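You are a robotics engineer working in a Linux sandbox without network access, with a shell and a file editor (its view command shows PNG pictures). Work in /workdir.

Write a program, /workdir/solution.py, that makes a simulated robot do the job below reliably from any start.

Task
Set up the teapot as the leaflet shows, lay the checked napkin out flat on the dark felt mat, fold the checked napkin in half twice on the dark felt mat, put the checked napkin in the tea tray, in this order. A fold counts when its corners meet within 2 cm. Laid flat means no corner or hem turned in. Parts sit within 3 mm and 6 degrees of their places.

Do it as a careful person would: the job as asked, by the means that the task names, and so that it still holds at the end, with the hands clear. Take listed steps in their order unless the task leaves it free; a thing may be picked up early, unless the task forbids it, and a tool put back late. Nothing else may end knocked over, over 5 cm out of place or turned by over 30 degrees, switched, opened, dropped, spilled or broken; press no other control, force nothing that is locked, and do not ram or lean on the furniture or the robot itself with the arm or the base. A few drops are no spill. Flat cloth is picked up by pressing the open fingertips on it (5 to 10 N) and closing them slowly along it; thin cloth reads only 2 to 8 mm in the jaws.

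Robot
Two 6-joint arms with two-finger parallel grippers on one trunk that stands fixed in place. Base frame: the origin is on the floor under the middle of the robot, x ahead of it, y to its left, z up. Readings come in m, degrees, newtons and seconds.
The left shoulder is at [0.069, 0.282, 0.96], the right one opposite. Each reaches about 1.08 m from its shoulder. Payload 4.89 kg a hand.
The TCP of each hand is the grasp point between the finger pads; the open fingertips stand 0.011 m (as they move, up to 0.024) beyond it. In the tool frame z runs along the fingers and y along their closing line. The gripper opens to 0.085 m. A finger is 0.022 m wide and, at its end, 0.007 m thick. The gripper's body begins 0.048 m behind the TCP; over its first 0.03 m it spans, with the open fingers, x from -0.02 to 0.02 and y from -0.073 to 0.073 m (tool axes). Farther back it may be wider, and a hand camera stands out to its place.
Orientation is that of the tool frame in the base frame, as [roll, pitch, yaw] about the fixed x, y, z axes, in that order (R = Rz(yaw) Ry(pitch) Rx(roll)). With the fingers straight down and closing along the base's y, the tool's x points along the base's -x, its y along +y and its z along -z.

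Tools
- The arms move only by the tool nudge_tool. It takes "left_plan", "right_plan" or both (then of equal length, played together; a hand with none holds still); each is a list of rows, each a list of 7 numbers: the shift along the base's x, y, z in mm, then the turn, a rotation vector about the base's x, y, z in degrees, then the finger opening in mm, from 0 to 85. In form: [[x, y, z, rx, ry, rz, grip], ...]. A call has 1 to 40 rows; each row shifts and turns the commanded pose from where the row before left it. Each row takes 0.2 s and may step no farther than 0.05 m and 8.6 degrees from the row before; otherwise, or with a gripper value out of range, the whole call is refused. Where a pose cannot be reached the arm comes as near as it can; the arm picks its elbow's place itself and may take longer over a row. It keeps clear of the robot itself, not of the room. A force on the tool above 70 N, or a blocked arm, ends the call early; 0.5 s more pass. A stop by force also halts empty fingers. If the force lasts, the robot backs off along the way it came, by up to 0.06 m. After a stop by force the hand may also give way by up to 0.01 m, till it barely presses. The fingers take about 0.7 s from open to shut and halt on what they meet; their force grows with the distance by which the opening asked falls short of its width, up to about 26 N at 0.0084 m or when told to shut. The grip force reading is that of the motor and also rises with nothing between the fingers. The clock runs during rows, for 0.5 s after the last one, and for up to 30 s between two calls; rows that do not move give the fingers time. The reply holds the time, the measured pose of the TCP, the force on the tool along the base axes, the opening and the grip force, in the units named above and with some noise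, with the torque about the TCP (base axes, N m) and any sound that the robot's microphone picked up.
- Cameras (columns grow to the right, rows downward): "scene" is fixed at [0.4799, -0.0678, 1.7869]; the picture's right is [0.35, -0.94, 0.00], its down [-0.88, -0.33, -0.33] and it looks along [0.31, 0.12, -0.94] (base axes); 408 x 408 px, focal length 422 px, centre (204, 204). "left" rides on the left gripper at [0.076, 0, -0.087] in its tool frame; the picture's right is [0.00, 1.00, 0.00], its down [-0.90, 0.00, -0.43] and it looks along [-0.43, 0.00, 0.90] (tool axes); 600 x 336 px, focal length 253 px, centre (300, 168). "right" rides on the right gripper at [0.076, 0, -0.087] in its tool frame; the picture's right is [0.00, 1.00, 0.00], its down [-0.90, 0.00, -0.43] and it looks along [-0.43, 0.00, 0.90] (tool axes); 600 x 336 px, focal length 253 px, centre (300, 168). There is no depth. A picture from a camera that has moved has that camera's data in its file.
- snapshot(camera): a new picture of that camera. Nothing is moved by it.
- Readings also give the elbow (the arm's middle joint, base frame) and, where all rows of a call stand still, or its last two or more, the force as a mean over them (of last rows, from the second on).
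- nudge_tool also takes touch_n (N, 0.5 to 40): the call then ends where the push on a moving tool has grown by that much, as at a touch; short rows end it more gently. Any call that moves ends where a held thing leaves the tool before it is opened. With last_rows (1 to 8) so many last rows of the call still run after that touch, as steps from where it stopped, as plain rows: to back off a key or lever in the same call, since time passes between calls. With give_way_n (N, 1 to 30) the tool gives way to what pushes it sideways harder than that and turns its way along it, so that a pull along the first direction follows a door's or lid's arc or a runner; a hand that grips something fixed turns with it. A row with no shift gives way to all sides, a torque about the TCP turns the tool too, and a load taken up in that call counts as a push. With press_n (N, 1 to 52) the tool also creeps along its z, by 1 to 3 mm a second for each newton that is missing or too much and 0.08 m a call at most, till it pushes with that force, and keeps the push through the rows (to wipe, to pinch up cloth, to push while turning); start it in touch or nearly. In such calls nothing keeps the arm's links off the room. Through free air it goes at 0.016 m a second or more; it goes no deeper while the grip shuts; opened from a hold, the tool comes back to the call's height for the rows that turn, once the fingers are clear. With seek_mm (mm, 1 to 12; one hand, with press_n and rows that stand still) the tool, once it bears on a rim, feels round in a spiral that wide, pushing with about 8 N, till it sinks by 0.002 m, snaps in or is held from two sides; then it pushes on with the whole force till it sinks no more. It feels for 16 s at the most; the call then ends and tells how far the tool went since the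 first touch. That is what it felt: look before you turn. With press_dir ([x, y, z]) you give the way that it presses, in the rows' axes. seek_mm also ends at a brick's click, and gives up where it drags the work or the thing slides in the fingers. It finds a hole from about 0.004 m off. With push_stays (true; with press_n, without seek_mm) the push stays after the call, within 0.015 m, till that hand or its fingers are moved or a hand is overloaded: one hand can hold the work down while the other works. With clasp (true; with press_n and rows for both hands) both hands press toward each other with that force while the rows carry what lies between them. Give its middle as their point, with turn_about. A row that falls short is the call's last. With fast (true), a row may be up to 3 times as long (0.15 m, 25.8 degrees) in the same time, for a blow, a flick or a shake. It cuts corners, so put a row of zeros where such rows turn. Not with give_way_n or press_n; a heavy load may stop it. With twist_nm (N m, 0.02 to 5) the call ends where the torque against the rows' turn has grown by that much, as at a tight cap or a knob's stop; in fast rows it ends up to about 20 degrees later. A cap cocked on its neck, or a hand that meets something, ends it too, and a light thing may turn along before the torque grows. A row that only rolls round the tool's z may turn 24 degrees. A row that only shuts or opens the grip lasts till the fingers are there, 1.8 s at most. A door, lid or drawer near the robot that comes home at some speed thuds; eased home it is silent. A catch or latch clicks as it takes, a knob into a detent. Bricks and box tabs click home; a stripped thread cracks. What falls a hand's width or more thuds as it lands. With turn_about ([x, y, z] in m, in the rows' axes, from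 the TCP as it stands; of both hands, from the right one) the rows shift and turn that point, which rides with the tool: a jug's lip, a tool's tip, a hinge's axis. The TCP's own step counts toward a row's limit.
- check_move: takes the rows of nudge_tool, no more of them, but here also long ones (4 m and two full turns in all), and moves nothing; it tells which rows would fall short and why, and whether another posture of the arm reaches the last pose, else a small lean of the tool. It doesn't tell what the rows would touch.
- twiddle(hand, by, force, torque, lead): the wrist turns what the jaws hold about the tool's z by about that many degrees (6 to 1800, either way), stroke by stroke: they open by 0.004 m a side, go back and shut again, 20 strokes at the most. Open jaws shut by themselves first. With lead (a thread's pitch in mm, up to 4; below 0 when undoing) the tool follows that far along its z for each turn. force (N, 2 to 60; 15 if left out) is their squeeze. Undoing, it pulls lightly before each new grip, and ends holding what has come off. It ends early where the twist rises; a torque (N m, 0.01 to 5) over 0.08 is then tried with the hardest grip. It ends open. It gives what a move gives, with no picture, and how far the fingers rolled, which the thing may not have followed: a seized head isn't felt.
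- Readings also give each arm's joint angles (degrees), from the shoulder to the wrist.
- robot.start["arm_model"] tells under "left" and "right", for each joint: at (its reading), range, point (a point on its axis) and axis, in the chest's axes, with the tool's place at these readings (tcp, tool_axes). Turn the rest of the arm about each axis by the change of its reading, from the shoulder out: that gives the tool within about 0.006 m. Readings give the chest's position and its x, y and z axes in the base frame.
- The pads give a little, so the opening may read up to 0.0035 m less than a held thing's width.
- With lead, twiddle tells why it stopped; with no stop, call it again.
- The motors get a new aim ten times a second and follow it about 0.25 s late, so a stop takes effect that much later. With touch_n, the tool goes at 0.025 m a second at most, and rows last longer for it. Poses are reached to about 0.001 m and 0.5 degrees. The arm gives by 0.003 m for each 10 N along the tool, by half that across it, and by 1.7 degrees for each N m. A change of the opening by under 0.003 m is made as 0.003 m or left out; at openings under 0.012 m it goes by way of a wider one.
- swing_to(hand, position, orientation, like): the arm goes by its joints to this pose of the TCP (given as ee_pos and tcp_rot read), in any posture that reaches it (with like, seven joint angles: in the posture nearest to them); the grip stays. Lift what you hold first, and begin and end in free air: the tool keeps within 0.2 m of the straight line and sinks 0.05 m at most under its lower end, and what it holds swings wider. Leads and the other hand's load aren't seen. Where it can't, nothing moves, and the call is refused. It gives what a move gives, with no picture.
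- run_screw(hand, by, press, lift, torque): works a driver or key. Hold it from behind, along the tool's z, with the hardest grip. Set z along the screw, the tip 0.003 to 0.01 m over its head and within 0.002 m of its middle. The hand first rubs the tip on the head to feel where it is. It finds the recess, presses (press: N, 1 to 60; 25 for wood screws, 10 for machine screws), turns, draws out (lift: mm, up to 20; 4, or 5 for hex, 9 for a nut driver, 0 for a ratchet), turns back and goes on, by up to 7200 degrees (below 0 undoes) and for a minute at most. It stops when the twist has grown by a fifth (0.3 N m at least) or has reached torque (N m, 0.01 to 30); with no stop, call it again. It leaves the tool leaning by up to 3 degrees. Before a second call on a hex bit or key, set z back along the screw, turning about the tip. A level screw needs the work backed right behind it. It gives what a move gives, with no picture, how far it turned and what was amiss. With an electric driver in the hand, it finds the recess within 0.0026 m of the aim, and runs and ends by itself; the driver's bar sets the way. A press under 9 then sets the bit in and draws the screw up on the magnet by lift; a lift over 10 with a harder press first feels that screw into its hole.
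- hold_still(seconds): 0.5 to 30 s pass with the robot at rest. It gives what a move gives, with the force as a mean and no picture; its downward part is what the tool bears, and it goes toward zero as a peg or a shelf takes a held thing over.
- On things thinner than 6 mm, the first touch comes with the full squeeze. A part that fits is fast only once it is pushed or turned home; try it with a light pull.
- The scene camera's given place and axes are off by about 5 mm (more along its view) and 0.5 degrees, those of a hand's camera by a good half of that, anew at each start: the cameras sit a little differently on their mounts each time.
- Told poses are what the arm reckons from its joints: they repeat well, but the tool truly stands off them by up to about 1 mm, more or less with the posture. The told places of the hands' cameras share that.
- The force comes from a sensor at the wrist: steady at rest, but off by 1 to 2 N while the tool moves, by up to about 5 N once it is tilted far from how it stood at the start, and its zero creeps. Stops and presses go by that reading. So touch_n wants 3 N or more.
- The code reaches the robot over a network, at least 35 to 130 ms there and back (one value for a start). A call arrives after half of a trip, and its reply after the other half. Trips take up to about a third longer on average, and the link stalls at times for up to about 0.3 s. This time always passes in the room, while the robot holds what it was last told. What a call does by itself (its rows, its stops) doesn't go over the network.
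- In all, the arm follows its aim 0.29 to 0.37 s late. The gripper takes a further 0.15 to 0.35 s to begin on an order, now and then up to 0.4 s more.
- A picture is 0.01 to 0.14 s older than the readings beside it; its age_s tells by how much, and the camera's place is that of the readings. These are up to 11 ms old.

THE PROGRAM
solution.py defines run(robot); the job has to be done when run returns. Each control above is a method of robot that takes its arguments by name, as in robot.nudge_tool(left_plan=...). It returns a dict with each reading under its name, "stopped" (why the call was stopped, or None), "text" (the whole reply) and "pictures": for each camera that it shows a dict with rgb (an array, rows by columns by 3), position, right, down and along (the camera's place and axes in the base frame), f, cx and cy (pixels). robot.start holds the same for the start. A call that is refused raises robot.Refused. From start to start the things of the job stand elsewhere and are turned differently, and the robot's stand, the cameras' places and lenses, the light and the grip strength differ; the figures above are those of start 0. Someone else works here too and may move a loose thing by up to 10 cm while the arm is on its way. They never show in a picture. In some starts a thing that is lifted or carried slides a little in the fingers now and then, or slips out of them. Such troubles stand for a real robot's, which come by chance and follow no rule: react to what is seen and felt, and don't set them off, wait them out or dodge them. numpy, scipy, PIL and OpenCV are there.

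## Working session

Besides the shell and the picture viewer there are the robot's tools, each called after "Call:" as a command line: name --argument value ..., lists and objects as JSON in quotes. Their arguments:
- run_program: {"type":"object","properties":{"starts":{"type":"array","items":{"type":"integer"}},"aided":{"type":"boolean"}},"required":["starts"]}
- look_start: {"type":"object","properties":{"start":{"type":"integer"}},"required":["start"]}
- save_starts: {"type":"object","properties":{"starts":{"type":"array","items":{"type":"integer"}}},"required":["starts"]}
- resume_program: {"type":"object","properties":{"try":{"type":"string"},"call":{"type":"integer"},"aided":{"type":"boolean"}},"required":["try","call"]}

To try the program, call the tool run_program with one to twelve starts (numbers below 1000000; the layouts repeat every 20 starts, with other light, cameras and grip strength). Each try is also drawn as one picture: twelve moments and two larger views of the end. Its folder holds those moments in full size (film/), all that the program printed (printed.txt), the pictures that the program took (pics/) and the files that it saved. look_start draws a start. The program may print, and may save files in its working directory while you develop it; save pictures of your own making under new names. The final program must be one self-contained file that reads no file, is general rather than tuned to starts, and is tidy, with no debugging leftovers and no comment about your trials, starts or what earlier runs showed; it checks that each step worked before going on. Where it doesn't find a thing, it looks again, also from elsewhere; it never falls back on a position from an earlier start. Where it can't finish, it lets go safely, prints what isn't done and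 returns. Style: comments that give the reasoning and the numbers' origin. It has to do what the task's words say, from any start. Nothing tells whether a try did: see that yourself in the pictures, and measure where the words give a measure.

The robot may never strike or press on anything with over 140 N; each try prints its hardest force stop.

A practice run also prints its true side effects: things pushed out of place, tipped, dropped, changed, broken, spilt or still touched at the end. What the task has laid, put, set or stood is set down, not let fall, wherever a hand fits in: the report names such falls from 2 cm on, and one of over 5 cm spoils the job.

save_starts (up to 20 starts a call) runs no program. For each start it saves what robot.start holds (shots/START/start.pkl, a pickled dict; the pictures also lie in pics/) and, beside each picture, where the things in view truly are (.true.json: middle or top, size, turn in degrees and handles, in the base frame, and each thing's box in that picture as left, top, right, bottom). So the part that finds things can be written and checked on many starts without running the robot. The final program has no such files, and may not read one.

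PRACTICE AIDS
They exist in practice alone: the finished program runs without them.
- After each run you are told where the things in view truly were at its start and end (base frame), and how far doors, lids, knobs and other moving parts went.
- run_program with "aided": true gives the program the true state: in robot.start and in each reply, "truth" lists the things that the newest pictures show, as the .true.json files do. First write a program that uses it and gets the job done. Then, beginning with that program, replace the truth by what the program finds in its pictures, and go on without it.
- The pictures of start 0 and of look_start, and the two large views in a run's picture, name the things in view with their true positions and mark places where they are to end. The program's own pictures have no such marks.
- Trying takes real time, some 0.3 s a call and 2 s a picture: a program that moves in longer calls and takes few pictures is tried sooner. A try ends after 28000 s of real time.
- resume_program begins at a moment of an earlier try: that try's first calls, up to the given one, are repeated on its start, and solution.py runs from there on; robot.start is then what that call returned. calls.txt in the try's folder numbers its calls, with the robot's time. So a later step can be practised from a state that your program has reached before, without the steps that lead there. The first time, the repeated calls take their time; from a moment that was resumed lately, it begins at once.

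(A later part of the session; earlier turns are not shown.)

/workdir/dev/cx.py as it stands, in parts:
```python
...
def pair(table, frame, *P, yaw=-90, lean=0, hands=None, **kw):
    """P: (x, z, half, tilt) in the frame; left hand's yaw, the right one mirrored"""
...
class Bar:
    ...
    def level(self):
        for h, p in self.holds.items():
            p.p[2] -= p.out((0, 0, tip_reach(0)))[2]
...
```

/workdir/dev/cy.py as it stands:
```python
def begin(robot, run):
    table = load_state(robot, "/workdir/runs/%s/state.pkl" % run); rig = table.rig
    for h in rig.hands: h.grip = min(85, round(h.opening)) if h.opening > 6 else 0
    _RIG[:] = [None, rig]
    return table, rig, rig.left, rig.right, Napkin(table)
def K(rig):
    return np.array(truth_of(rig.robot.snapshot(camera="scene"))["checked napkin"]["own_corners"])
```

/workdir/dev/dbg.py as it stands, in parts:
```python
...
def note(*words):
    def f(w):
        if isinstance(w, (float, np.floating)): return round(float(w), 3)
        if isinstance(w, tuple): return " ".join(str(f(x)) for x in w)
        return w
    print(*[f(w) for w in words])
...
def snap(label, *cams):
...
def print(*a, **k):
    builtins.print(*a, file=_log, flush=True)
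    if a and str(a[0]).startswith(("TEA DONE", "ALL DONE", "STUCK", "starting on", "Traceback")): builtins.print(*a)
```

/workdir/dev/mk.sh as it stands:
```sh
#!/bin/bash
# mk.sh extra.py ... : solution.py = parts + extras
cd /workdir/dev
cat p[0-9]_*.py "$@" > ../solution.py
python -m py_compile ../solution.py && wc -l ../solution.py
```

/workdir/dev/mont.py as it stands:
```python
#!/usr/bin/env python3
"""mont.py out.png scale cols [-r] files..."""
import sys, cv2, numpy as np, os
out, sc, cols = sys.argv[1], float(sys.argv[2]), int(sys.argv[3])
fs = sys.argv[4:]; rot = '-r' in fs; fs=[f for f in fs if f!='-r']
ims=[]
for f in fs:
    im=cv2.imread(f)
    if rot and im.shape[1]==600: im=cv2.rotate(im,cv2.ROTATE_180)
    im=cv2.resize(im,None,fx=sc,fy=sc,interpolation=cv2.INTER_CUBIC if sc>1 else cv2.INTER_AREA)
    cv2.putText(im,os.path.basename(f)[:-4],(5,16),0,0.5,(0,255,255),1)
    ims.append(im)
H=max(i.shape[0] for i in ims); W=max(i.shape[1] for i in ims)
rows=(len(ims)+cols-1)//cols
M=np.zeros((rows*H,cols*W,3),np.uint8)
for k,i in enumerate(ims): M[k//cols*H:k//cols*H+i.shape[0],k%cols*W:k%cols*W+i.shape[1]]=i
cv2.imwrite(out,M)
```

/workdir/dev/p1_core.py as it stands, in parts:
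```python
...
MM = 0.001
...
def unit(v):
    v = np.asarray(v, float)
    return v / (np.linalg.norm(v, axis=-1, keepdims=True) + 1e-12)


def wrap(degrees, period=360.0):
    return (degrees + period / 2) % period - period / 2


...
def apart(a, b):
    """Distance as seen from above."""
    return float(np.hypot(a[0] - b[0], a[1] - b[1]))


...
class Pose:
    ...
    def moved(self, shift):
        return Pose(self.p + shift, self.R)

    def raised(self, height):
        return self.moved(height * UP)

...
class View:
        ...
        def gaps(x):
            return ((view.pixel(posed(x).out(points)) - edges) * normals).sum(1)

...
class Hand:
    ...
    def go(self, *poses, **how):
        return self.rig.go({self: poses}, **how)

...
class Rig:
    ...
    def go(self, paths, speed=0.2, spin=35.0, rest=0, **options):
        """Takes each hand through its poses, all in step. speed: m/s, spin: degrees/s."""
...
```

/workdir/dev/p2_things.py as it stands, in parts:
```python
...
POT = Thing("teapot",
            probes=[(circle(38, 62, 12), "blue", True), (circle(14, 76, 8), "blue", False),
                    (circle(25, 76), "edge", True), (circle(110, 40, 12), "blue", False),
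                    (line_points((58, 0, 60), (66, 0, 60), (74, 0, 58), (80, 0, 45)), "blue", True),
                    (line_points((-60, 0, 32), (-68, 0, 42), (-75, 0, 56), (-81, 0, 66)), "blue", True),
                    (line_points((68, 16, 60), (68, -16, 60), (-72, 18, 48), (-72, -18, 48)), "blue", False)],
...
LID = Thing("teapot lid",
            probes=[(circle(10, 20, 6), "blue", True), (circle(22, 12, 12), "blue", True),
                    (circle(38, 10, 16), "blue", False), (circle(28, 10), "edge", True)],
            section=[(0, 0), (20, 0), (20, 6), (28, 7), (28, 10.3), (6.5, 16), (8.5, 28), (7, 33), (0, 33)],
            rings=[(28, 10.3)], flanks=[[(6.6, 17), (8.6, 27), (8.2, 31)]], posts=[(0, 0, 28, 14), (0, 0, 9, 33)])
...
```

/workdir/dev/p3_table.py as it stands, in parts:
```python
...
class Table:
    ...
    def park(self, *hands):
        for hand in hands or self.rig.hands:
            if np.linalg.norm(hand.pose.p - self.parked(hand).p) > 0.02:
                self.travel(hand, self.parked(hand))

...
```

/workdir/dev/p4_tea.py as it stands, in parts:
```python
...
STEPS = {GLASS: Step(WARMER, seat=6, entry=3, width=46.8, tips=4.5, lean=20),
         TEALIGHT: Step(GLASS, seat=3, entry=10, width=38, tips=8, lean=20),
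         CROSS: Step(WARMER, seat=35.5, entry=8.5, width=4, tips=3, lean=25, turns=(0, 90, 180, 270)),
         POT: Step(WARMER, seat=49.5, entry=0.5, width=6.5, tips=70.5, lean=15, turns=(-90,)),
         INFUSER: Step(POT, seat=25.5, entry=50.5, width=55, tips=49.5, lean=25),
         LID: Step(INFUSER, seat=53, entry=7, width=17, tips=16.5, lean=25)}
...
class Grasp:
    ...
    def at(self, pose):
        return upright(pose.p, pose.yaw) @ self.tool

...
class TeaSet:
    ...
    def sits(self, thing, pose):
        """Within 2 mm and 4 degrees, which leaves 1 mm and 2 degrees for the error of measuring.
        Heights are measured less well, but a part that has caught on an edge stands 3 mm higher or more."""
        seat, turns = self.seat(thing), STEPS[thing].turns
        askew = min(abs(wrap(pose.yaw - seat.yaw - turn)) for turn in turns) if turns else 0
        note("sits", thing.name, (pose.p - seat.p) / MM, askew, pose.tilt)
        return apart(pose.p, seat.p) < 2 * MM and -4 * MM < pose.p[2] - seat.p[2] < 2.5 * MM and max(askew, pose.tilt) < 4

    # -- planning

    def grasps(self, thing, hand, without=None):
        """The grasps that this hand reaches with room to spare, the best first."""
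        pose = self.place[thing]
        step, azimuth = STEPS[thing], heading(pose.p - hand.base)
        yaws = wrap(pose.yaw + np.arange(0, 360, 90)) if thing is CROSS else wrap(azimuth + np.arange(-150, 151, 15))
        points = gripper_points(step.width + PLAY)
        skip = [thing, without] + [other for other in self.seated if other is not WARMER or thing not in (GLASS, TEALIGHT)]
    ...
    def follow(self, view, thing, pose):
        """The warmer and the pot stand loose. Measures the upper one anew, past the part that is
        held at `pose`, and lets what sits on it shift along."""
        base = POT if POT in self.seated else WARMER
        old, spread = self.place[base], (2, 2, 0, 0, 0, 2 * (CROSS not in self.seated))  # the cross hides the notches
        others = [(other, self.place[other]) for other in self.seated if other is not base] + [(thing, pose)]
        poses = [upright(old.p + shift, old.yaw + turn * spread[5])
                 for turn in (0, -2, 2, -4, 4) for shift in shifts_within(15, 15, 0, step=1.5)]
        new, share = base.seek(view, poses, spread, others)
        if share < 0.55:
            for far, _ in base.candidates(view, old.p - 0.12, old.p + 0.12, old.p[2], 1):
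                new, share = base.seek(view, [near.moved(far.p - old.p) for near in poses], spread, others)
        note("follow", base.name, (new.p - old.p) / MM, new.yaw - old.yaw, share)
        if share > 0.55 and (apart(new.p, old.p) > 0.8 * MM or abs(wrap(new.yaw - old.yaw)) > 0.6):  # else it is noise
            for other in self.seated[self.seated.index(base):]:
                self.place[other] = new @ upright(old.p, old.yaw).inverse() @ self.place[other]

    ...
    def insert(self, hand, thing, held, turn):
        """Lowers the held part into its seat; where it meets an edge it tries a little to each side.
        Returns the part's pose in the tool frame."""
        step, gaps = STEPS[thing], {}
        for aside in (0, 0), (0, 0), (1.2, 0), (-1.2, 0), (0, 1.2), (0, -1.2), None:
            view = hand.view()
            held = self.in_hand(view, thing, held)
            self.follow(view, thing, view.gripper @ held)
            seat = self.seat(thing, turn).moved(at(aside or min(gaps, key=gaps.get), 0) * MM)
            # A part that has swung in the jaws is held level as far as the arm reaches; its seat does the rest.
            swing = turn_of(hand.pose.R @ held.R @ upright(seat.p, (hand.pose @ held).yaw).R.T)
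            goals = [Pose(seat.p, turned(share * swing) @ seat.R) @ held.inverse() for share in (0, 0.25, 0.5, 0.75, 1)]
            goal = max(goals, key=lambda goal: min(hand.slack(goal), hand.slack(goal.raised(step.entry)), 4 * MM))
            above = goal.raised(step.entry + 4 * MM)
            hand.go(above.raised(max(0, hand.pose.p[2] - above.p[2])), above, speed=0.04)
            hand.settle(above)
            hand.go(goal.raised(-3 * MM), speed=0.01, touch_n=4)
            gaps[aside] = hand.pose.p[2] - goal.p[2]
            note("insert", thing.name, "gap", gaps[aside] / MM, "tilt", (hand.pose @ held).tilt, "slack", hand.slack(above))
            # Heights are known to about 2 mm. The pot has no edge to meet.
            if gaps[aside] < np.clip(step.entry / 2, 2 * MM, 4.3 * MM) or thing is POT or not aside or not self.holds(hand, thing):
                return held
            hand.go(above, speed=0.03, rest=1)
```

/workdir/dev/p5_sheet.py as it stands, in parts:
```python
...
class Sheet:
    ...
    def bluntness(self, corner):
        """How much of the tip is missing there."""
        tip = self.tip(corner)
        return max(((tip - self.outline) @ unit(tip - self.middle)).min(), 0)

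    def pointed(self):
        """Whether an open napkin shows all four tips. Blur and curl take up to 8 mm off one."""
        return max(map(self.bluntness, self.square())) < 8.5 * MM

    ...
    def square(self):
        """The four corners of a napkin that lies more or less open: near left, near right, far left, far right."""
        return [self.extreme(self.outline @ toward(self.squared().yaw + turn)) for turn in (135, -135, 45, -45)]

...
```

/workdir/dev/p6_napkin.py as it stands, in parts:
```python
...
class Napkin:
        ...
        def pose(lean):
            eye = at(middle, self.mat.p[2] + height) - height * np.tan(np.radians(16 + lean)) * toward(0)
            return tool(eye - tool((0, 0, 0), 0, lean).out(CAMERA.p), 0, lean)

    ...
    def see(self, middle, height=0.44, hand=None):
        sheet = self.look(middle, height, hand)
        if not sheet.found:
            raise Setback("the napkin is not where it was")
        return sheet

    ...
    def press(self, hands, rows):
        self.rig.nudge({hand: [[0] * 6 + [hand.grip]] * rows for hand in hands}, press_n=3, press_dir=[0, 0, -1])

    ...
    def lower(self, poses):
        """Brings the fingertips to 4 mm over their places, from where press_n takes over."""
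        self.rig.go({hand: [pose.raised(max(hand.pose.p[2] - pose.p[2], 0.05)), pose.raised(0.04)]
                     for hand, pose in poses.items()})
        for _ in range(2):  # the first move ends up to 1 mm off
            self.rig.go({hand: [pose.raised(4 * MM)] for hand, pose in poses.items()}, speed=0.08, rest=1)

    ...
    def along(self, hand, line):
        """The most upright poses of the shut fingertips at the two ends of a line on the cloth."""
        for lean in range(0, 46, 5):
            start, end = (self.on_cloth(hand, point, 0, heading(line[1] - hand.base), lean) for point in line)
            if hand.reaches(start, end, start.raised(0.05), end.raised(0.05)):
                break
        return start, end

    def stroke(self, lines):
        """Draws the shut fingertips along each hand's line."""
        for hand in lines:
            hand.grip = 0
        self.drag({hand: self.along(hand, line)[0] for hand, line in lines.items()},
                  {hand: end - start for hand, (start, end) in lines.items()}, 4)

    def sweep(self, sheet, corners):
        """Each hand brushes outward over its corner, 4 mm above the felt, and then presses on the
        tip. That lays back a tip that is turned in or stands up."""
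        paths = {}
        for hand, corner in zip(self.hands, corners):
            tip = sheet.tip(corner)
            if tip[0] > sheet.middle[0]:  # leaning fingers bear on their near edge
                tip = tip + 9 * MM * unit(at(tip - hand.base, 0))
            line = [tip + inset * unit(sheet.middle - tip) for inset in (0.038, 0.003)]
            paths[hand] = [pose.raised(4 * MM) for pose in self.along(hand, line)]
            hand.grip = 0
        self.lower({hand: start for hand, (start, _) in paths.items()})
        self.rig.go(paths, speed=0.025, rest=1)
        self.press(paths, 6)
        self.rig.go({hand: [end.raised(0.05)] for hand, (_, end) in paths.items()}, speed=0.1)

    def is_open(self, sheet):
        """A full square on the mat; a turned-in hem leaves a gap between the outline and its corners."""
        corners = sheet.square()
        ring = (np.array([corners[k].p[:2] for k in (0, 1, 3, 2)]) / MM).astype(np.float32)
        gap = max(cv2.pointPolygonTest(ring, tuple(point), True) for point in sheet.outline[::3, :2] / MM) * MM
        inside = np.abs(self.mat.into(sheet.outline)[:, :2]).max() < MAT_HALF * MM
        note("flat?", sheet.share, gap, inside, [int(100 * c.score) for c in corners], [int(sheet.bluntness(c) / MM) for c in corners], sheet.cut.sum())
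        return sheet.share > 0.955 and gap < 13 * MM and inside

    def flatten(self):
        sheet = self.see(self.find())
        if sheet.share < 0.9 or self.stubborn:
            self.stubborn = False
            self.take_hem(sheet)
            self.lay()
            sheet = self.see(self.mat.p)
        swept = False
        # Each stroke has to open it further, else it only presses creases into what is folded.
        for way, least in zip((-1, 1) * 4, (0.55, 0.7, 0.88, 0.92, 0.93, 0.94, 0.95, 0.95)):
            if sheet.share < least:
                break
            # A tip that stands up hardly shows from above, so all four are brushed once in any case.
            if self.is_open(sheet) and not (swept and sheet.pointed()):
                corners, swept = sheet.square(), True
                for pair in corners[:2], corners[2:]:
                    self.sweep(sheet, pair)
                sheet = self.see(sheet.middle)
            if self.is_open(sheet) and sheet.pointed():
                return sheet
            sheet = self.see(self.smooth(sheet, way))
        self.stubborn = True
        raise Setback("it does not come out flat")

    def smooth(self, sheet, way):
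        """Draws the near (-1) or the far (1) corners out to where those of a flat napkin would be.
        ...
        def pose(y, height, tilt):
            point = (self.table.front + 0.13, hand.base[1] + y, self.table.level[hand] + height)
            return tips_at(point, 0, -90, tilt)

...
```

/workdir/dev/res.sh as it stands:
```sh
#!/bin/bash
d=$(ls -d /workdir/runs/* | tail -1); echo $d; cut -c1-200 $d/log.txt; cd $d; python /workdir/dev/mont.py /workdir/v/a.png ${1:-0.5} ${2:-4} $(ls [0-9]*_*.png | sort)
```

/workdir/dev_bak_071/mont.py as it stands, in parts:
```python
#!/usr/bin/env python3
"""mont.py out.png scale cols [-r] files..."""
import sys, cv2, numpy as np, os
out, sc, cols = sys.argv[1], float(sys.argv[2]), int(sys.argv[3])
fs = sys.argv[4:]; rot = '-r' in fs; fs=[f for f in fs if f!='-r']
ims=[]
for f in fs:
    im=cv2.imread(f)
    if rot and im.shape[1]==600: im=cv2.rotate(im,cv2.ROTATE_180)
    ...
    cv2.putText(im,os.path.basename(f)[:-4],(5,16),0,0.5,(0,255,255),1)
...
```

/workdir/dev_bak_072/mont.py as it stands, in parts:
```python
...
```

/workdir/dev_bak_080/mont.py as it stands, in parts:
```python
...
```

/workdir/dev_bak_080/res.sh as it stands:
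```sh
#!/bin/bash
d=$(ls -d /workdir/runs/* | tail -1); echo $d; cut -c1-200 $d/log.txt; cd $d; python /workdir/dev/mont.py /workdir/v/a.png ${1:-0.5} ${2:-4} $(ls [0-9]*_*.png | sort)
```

```bash
cd /workdir/dev; python - <<'EOT'
s=open('p6_napkin.py').read()
a=s.index('    def sweep(self, sheet, corners):'); b=s.index('    def is_open(self, sheet):')
s=s[:a]+'''    def diagonal(self, hand, sheet, corner, *insets):
        """Where the shut fingertips go to bear on an open napkin's diagonal, so far from the tip."""
        tip = sheet.tip(corner)
        inward = unit(sheet.middle - tip)
        if tip[0] > sheet.middle[0]:  # leaning fingers bear on their near edge
            tip = tip + 9 * MM * unit(at(tip - hand.base, 0))
        return [tip + inset * inward for inset in insets]

    def sweep(self, sheet, corners):
        """Each hand brushes outward over its corner, 4 mm above the felt, and then presses on the
        tip. That lays back a tip that is turned in or stands up."""
        paths = {}
        for hand, corner in zip(self.hands, corners):
            paths[hand] = [pose.raised(4 * MM) for pose in self.along(hand, self.diagonal(hand, sheet, corner, 0.038, 0.003))]
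            hand.grip = 0
        self.lower({hand: start for hand, (start, _) in paths.items()})
        self.rig.go(paths, speed=0.025, rest=1)
        self.press(paths, 6)
        self.rig.go({hand: [end.raised(0.05)] for hand, (_, end) in paths.items()}, speed=0.1)

    def unroll(self, hand, sheet, corner):
        """Strokes inward over a tip that is turned under. While the fingers bear on it the felt
        holds it, and the fold rolls toward it by half of the stroke."""
        depth = sheet.bluntness(corner)
        self.table.park(*(other for other in self.hands if other is not hand))
        for left_over, beyond in (1, 6 * MM), (0.5, 10 * MM), (0.25, 14 * MM):
            self.stroke({hand: self.diagonal(hand, sheet, corner, (2 - left_over) * depth + 4 * MM, 2 * depth + beyond)})
            snap("unroll", hand.name)

'''+s[b:]
old='''            if self.is_open(sheet) and sheet.pointed():
                return sheet
            sheet = self.see(self.smooth(sheet, way))
'''
new='''                # Brushing leaves a tip that stands up 13 mm short at the most; more is turned under.
                k, corner = max(enumerate(sheet.square()), key=lambda pair: sheet.bluntness(pair[1]))
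                if sheet.bluntness(corner) > 14 * MM:
                    self.unroll(self.hands[k % 2], sheet, corner)
                    sheet, way = self.see(sheet.middle), 1 if k > 1 else -1
            if self.is_open(sheet) and sheet.pointed():
                return sheet
            sheet = self.see(self.smooth(sheet, way))
'''
assert old in s
open('p6_napkin.py','w').write(s.replace(old,new))

s=open('p4_tea.py').read()
old='''        if share > 0.55 and (apart(new.p, old.p) > 0.8 * MM or abs(wrap(new.yaw - old.yaw)) > 0.6):  # else it is noise
'''
new='''        noise = (2 if thing is LID else 0.8) * MM  # the infuser's rim blurs the pot's
        if share > 0.55 and (apart(new.p, old.p) > noise or abs(wrap(new.yaw - old.yaw)) > 0.6):
'''
assert old in s; s=s.replace(old,new)
old='''            seat = self.seat(thing, turn).moved(at(aside or min(gaps, key=gaps.get), 0) * MM)
'''
new=old+'''            if thing is POT:  # let go, it ends 0.7 mm nearer to the robot than it hung
                seat = seat.moved(0.7 * MM * unit(at(seat.p - hand.base, 0)))
'''
assert old in s; s=s.replace(old,new)
old=s[s.index('        """Within 2 mm and 4 degrees'):s.index('    # -- planning')]
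new='''        """Within 2 mm and 4 degrees, which leaves 1 mm and 2 degrees for the error of measuring; the
        pot has to be nearer, as the parts that go into it may still push it a little.
        Heights are measured less well, but a part that has caught on an edge stands 3 mm higher or more."""
        seat, turns = self.seat(thing), STEPS[thing].turns
        askew = min(abs(wrap(pose.yaw - seat.yaw - turn)) for turn in turns) if turns else 0
        note("sits", thing.name, (pose.p - seat.p) / MM, askew, pose.tilt)
        return apart(pose.p, seat.p) < (1.5 if thing is POT else 2) * MM and -4 * MM < pose.p[2] - seat.p[2] < 2.5 * MM \\
            and max(askew, pose.tilt) < 4

'''
s=s.replace(old,new)
open('p4_tea.py','w').write(s)
EOT
cat > e13.py <<'EOT'
def run(robot):
    import traceback
    try:
        table, rig, L, R, n = begin(robot, "082_start110")
        table.level[L], table.level[R] = 0.74236, 0.74404
        sheet = n.see(n.mat.p + (-0.03, -0.01, 0))
        corner = sheet.square()[2]; print("blunt", sheet.bluntness(corner))
        n.unroll(L, sheet, corner)
        sheet = n.see(sheet.middle); n.is_open(sheet)
        sheet = n.see(n.smooth(sheet, 1)); n.is_open(sheet)
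        corners = sheet.square()
        n.sweep(sheet, corners[2:])
        sheet = n.see(sheet.middle); n.is_open(sheet)
    except Exception:
        print(traceback.format_exc())
EOT
./mk.sh dbg.py cy.py e13.py
```

```text
2241 ../solution.py
```

Call:
resume_program --try "082_start110" --call 368 --aided true

```text
start 110: the program ran to its end; ended at 767 s after 46 calls; force stops 0; side effects: none; picture: runs/092_start110/film.png
truly, at the start (base frame, m): tealight glass middle [0.746, -0.104, 0.749], turned 79.0 degrees; tealight middle [0.743, -0.184, 0.751], turned -108.0 degrees; warmer cross middle [0.735, 0.061, 0.75], turned -54.0 degrees; teapot middle [0.934, 0.004, 0.781], turned -88.0 degrees; tea infuser middle [0.939, -0.146, 0.773], turned -177.0 degrees; teapot lid middle [0.861, -0.152, 0.759], turned -76.0 degrees; checked napkin middle [0.814, 0.241, 0.758], its own corners [[0.786, 0.351, 0.741], [0.784, 0.232, 0.743], [0.807, 0.132, 0.745], [0.854, 0.306, 0.741]], 32% lying open; dark felt mat top [0.828, -0.03, 0.743], turned 180.0 degrees; tea tray top [0.843, -0.36, 0.746], turned 180.0 degrees; tea tray middle [0.843, -0.36, 0.752], turned -90.0 degrees
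truly, at the end (base frame, m): tealight glass middle [0.97, -0.361, 0.758], turned 54.0 degrees; tealight middle [0.971, -0.361, 0.764], turned -97.0 degrees; warmer cross middle [0.97, -0.361, 0.789], turned -90.0 degrees; teapot middle [0.967, -0.361, 0.834], turned -91.0 degrees; tea infuser middle [0.966, -0.362, 0.852], turned 168.0 degrees; teapot lid middle [0.967, -0.362, 0.891], turned -95.0 degrees; checked napkin middle [0.838, -0.023, 0.745], its own corners [[0.73, 0.14, 0.744], [0.692, -0.134, 0.747], [0.931, -0.189, 0.748], [0.916, 0.041, 0.745]], 91% lying open; dark felt mat top [0.828, -0.03, 0.743], turned 180.0 degrees; tea tray top [0.843, -0.36, 0.746], turned 180.0 degrees
```

```bash
cd /workdir/dev; ./res.sh 1 4
```

```text
/workdir/runs/092_start110
01look t 675.6 open 0.98 top 0.756 K [[677, 138, 744], [655, -139, 747], [932, -159, 749], [917, 70, 744]] near 278.0 all 391.0
blunt 0.023112423584671436
02unroll t 693.3 open 0.98 K [[677, 138, 744], [655, -139, 747], [932, -159, 749], [908, 64, 744]] tips [[919, 73, 791], [420, -449, 999]] w [0.0, 84.8]
03unroll t 701.3 open 0.97 K [[677, 138, 744], [655, -139, 747], [932, -159, 749], [902, 58, 744]] tips [[916, 71, 792], [420, -449, 999]] w [0.0, 84.8]
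04unroll t 709.0 open 0.97 K [[677, 138, 744], [655, -139, 747], [932, -159, 749], [900, 56, 744]] tips [[913, 69, 791], [420, -449, 999]] w [0.0, 84.8]
05look t 718.4 open 0.97 top 0.764 K [[677, 138, 744], [655, -139, 747], [932, -159, 749], [900, 56, 744]] near 278.0 all 391.0
flat? 0.947 0.005 True [96, 96, 0, 94] [0, 2, 37, 0] 0
smooth 1 -4.0 0.006 [ 0.818  -0.0403  0.746 ] [array([0.0333, 0.0236, 0.    ]), array([ 0.0167, -0.0288, -0.    ])]
06look t 742.8 open 0.84 top 0.767 K [[727, 136, 744], [693, -136, 748], [903, -199, 746], [907, 27, 755]] near 219.0 all 378.0
flat? 0.811 0.029 True [97, 96, 55, 68] [2, 0, 0, 3] 0
07look t 766.9 open 0.91 top 0.765 K [[730, 140, 744], [692, -134, 747], [931, -189, 748], [916, 41, 745]] near 245.0 all 386.0
flat? 0.883 0.021 True [96, 96, 0, 82] [0, 0, 0, 0] 0
ls: cannot access '[0-9]*_*.png': No such file or directory
Traceback (most recent call last):
  File "/workdir/dev/mont.py", line 13, in <module>
    H=max(i.shape[0] for i in ims); W=max(i.shape[1] for i in ims)
ValueError: max() iterable argument is empty
```

View /workdir/v/a.png

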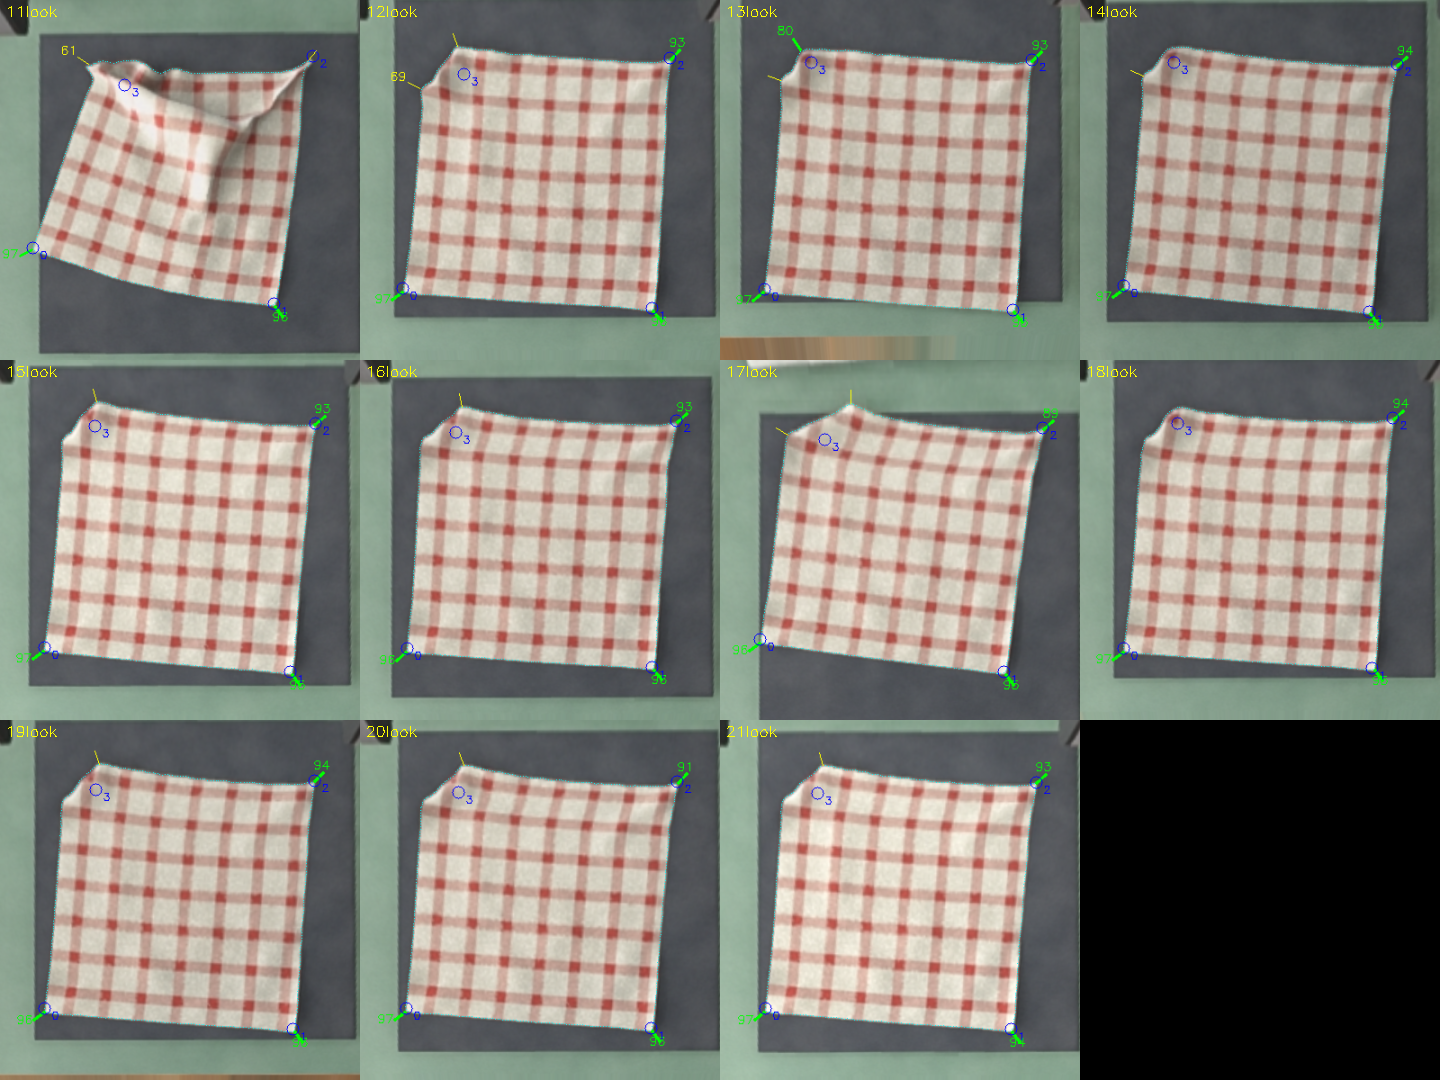

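```bash
cd /workdir/dev; ls; wc -l p*.py; cat mk.sh; cat e8.py; cat dbg.py
```

```text
base0.py
brief.py
c1.py
c10.py
c11.py
c12.py
c13.py
c14.py
c15.py
c16.py
c17.py
c18.py
c19.py
c2.py
c20.py
c21.py
c22.py
c23.py
c24.py
c25.py
c26.py
c27.py
c28.py
c29.py
c3.py
c30.py
c31.py
c32.py
c33.py
c34.py
c35.py
c36.py
c37.py
c38.py
c39.py
c4.py
c40.py
c41.py
c42.py
c43.py
c44.py
c45.py
c5.py
c6.py
c7.py
c8.py
c9.py
cal0.py
cal1.py
cv.py
cx.py
cy.py
dbg.py
e1.py
e10.py
e11.py
e12.py
e13.py
e2.py
e3.py
e4.py
e5.py
e6.py
e7.py
e8.py
e9.py
f10.py
f11.py
f12.py
f2.py
f2x.py
f3.py
f4.py
f5.py
f6.py
f7.py
f8.py
f9.py
fing.py
fing2.py
g1.py
kin.py
last.sh
lib.py
log.sh
looks.sh
m1.py
m2.py
meas.py
meas2.py
mk.sh
mont.py
mount0.pkl
nipx.py
off.py
p1_core.py
p2_things.py
p3_table.py
p4_tea.py
p5_sheet.py
p6_napkin.py
par0.pkl
q1.py
q2.py
q3.py
q4.py
q5.py
q6.py
quarters.pkl
res.sh
segs.pkl
show.sh
side.py
t.sh
t1.py
t10.py
t11.py
t2.py
t20.py
t21.py
t22.py
t3.py
t4.py
t5.py
t6.py
t7.py
t8.py
t9.py
tl.py
tri.py
u1.py
u2.py
u3.py
u4.py
u5.py
u6.py
u7.py
u8.py
z1.py
   496 p1_core.py
   232 p2_things.py
   204 p3_table.py
   350 p4_tea.py
   190 p5_sheet.py
   648 p6_napkin.py
  2120 total
#!/bin/bash
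# mk.sh extra.py ... : solution.py = parts + extras
cd /workdir/dev
cat p[0-9]_*.py "$@" > ../solution.py
python -m py_compile ../solution.py && wc -l ../solution.py
class TimeUp(Exception): pass
_nudge = Rig.nudge
LIMIT = 1100
def _limited(self, plans, **o):
    if self.reading["time_s"] > LIMIT: raise TimeUp()
    return _nudge(self, plans, **o)
Rig.nudge = _limited
def run(robot):
    import traceback
    rig = Rig(robot); table = Table(rig)
    try:
        table.survey()
        TeaSet(table).set_up()
        save_state(table)
        print("TEA DONE", rig.reading["time_s"])
        Napkin(table).finish()
        print("ALL DONE", rig.reading["time_s"])
        table.park()
    except (Stuck, TimeUp) as e:
        print("STUCK", repr(e))
    except Exception:
        print(traceback.format_exc())


np.set_printoptions(suppress=True, precision=4, linewidth=200)
def truth_of(reply):
    out = {}
    for t in reply.get("truth") or []:
        out.setdefault(t["name"] + ("_top" if "top" in t else ""), t)
    return out
def shot(rig, cam, name):
    r = rig.robot.snapshot(camera=cam)
    cv2.imwrite(f"{name}.png", r["pictures"][cam]["rgb"][:, :, ::-1])
    import pickle
    r["last"] = {k: v for k, v in rig.reading.items() if k != "pictures"}
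    pickle.dump(r, open(f"{name}.pkl", "wb"))
    return r
def state(hand, label=""):
    r = hand.rig.reading
    n = hand.name
    print(label, n, "p", hand.pose.p, "F", r[n + "_contact_force"], "T", r[n + "_ft_torque"], "w %.1f" % hand.opening, "gf", r[n + "_gripper_force"], r.get("stopped"), "t", r["time_s"])
def note(*words):
    def f(w):
        if isinstance(w, (float, np.floating)): return round(float(w), 3)
        if isinstance(w, tuple): return " ".join(str(f(x)) for x in w)
        return w
    print(*[f(w) for w in words])
def save_state(table, name="state.pkl"):
    import pickle
    rig = table.rig
    pickle.dump(dict(start=rig.robot.start if not hasattr(rig, "start0") else rig.start0, cast=rig.cast,
                     hands={h.name: (h.mount.p, h.mount.R, h.cast, table.level[h], h.grip) for h in rig.hands},
                     place={t.name: (p.p, p.R) for t, p in table.place.items()}, shift=table.scene_shift, front=table.front), open(name, "wb"))
def load_state(robot, path):
    import pickle
    d = pickle.load(open(path, "rb"))
    class Stub: start = d["start"]
    rig = Rig(Stub); rig.robot = robot; rig.start0 = d["start"]; rig.cast = d["cast"]
    rig.reading = robot.hold_still(seconds=0.5)
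    table = Table(rig)
    for h in rig.hands:
        p, R, h.cast, table.level[h], h.grip = d["hands"][h.name]; h.mount = Pose(p, R)
    things = {t.name: t for t in (MAT, TRAY, WARMER, *PARTS)}
    table.place.update({things[n]: Pose(*v) for n, v in d["place"].items()})
    table.scene_shift, table.front = d["shift"], d["front"]
    return table
def nap(rig, label, cam="scene"):
    r = shot(rig, cam, label)
    t = truth_of(r).get("checked napkin")
    print(label, None if t is None else {k: v for k, v in t.items() if k not in ("name", "box", "corners")})
    return t
_seen = [0]
_RIG = []
_snap0 = Hand.picture
def _picture(self):
    r = self.rig.robot.snapshot(camera=self.name); _RIG[:] = [r, self.rig]
    return r["pictures"][self.name]
Hand.picture = _picture
def seen(label, sh):
    import pickle
    _seen[0] += 1; name = "%02d%s" % (_seen[0], label)
    r, rig = _RIG
    t = truth_of(r).get("checked napkin")
    v = sh.view; c = sh.middle if sh.found and label != "close" else at(sh.low + np.array(sh.mask.shape) * MM / 2, sh.z)
    half = 200 if label != "close" else 100; sc = 200 / half
    s = np.arange(-half, half, 1 / sc) * MM
    X, Y = np.meshgrid(-s, -s, indexing="ij")
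    im = v.sample(v.rgb, v.pixel(np.dstack([c[0] + X, c[1] + Y, 0 * X + sh.z])))[:, :, ::-1].copy()
    def px(q): return (int((c[1] - q[1] + half * MM) / MM * sc), int((c[0] - q[0] + half * MM) / MM * sc))
    if sh.found:
        for p, cut in zip(sh.outline[::3], sh.cut[::3]): cv2.circle(im, px(p), 0, (0, 0, 255) if cut else (255, 255, 0), -1)
        for k in sh.corners():
            col = (0, 255, 0) if k.true else (0, 255, 255)
            cv2.line(im, px(k.p), px(k.p - 0.015 * k.inward), col, 2 if k.true else 1)
            if k.score > 0.4: cv2.putText(im, "%d" % (k.score * 100), px(k.p - 0.02 * k.inward + (0, 0.015, 0)), 0, 0.45, col, 1)
    if t and "own_corners" in t:
        K = np.array(t["own_corners"])
        for k, p in enumerate(K):
            q = v.on_level(v.pixel(p), sh.z); cv2.circle(im, px(q), 7, (255, 0, 0), 1); cv2.putText(im, str(k), px(q + (-0.012, -0.008, 0)), 0, 0.4, (255, 0, 0), 1)
        D = np.linalg.norm(K[:, None] - K, axis=2) / MM
        print(name, "t", rig.reading["time_s"], "open", t["lies_open"], "top", t["top_z"], "K", (K * 1000).round().astype(int).tolist(), "near", np.sort(D, 1)[:, 1].max().round(), "all", D.max().round())
    cv2.imwrite(name + ".png", im)
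    pickle.dump(dict(rgb=v.rgb, f=v.f, c=v.centre, cam=(v.camera.p, v.camera.R), grip=None if v.gripper is None else (v.gripper.p, v.gripper.R), opening=v.opening, cast=v.cast, low=sh.low, shape=sh.mask.shape, z=sh.z, t=t), open(name + ".pkl", "wb"))

def snap(label, *cams):
    rig = _RIG[1]
    for cam in cams or ("scene",):
        _seen[0] += 1; name = "%02d%s" % (_seen[0], label)
        r = rig.robot.snapshot(camera=cam)
        im = r["pictures"][cam]["rgb"][:, :, ::-1]
        if cam == "scene": im = cv2.resize(im[90:330, 70:310], (400, 400), interpolation=cv2.INTER_CUBIC)
        else: im = im[::-1, ::-1][:, 100:500]
        cv2.imwrite(name + ".png", im)
        t = truth_of(r).get("checked napkin")
        if t and "own_corners" in t and cam == (cams or ("scene",))[0]:
            print(name, "t", rig.reading["time_s"], "open", t["lies_open"], "K", (np.array(t["own_corners"]) * 1000).round().astype(int).tolist(), "tips", [(tips(h) * 1000).round().astype(int).tolist() for h in rig.hands], "w", [round(h.opening, 1) for h in rig.hands])
import builtins, sys
_log = open("log.txt", "w") if __name__ != "lib" and "lib" not in sys.modules else sys.stdout
def print(*a, **k):
    builtins.print(*a, file=_log, flush=True)
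    if a and str(a[0]).startswith(("TEA DONE", "ALL DONE", "STUCK", "starting on", "Traceback")): builtins.print(*a)
```

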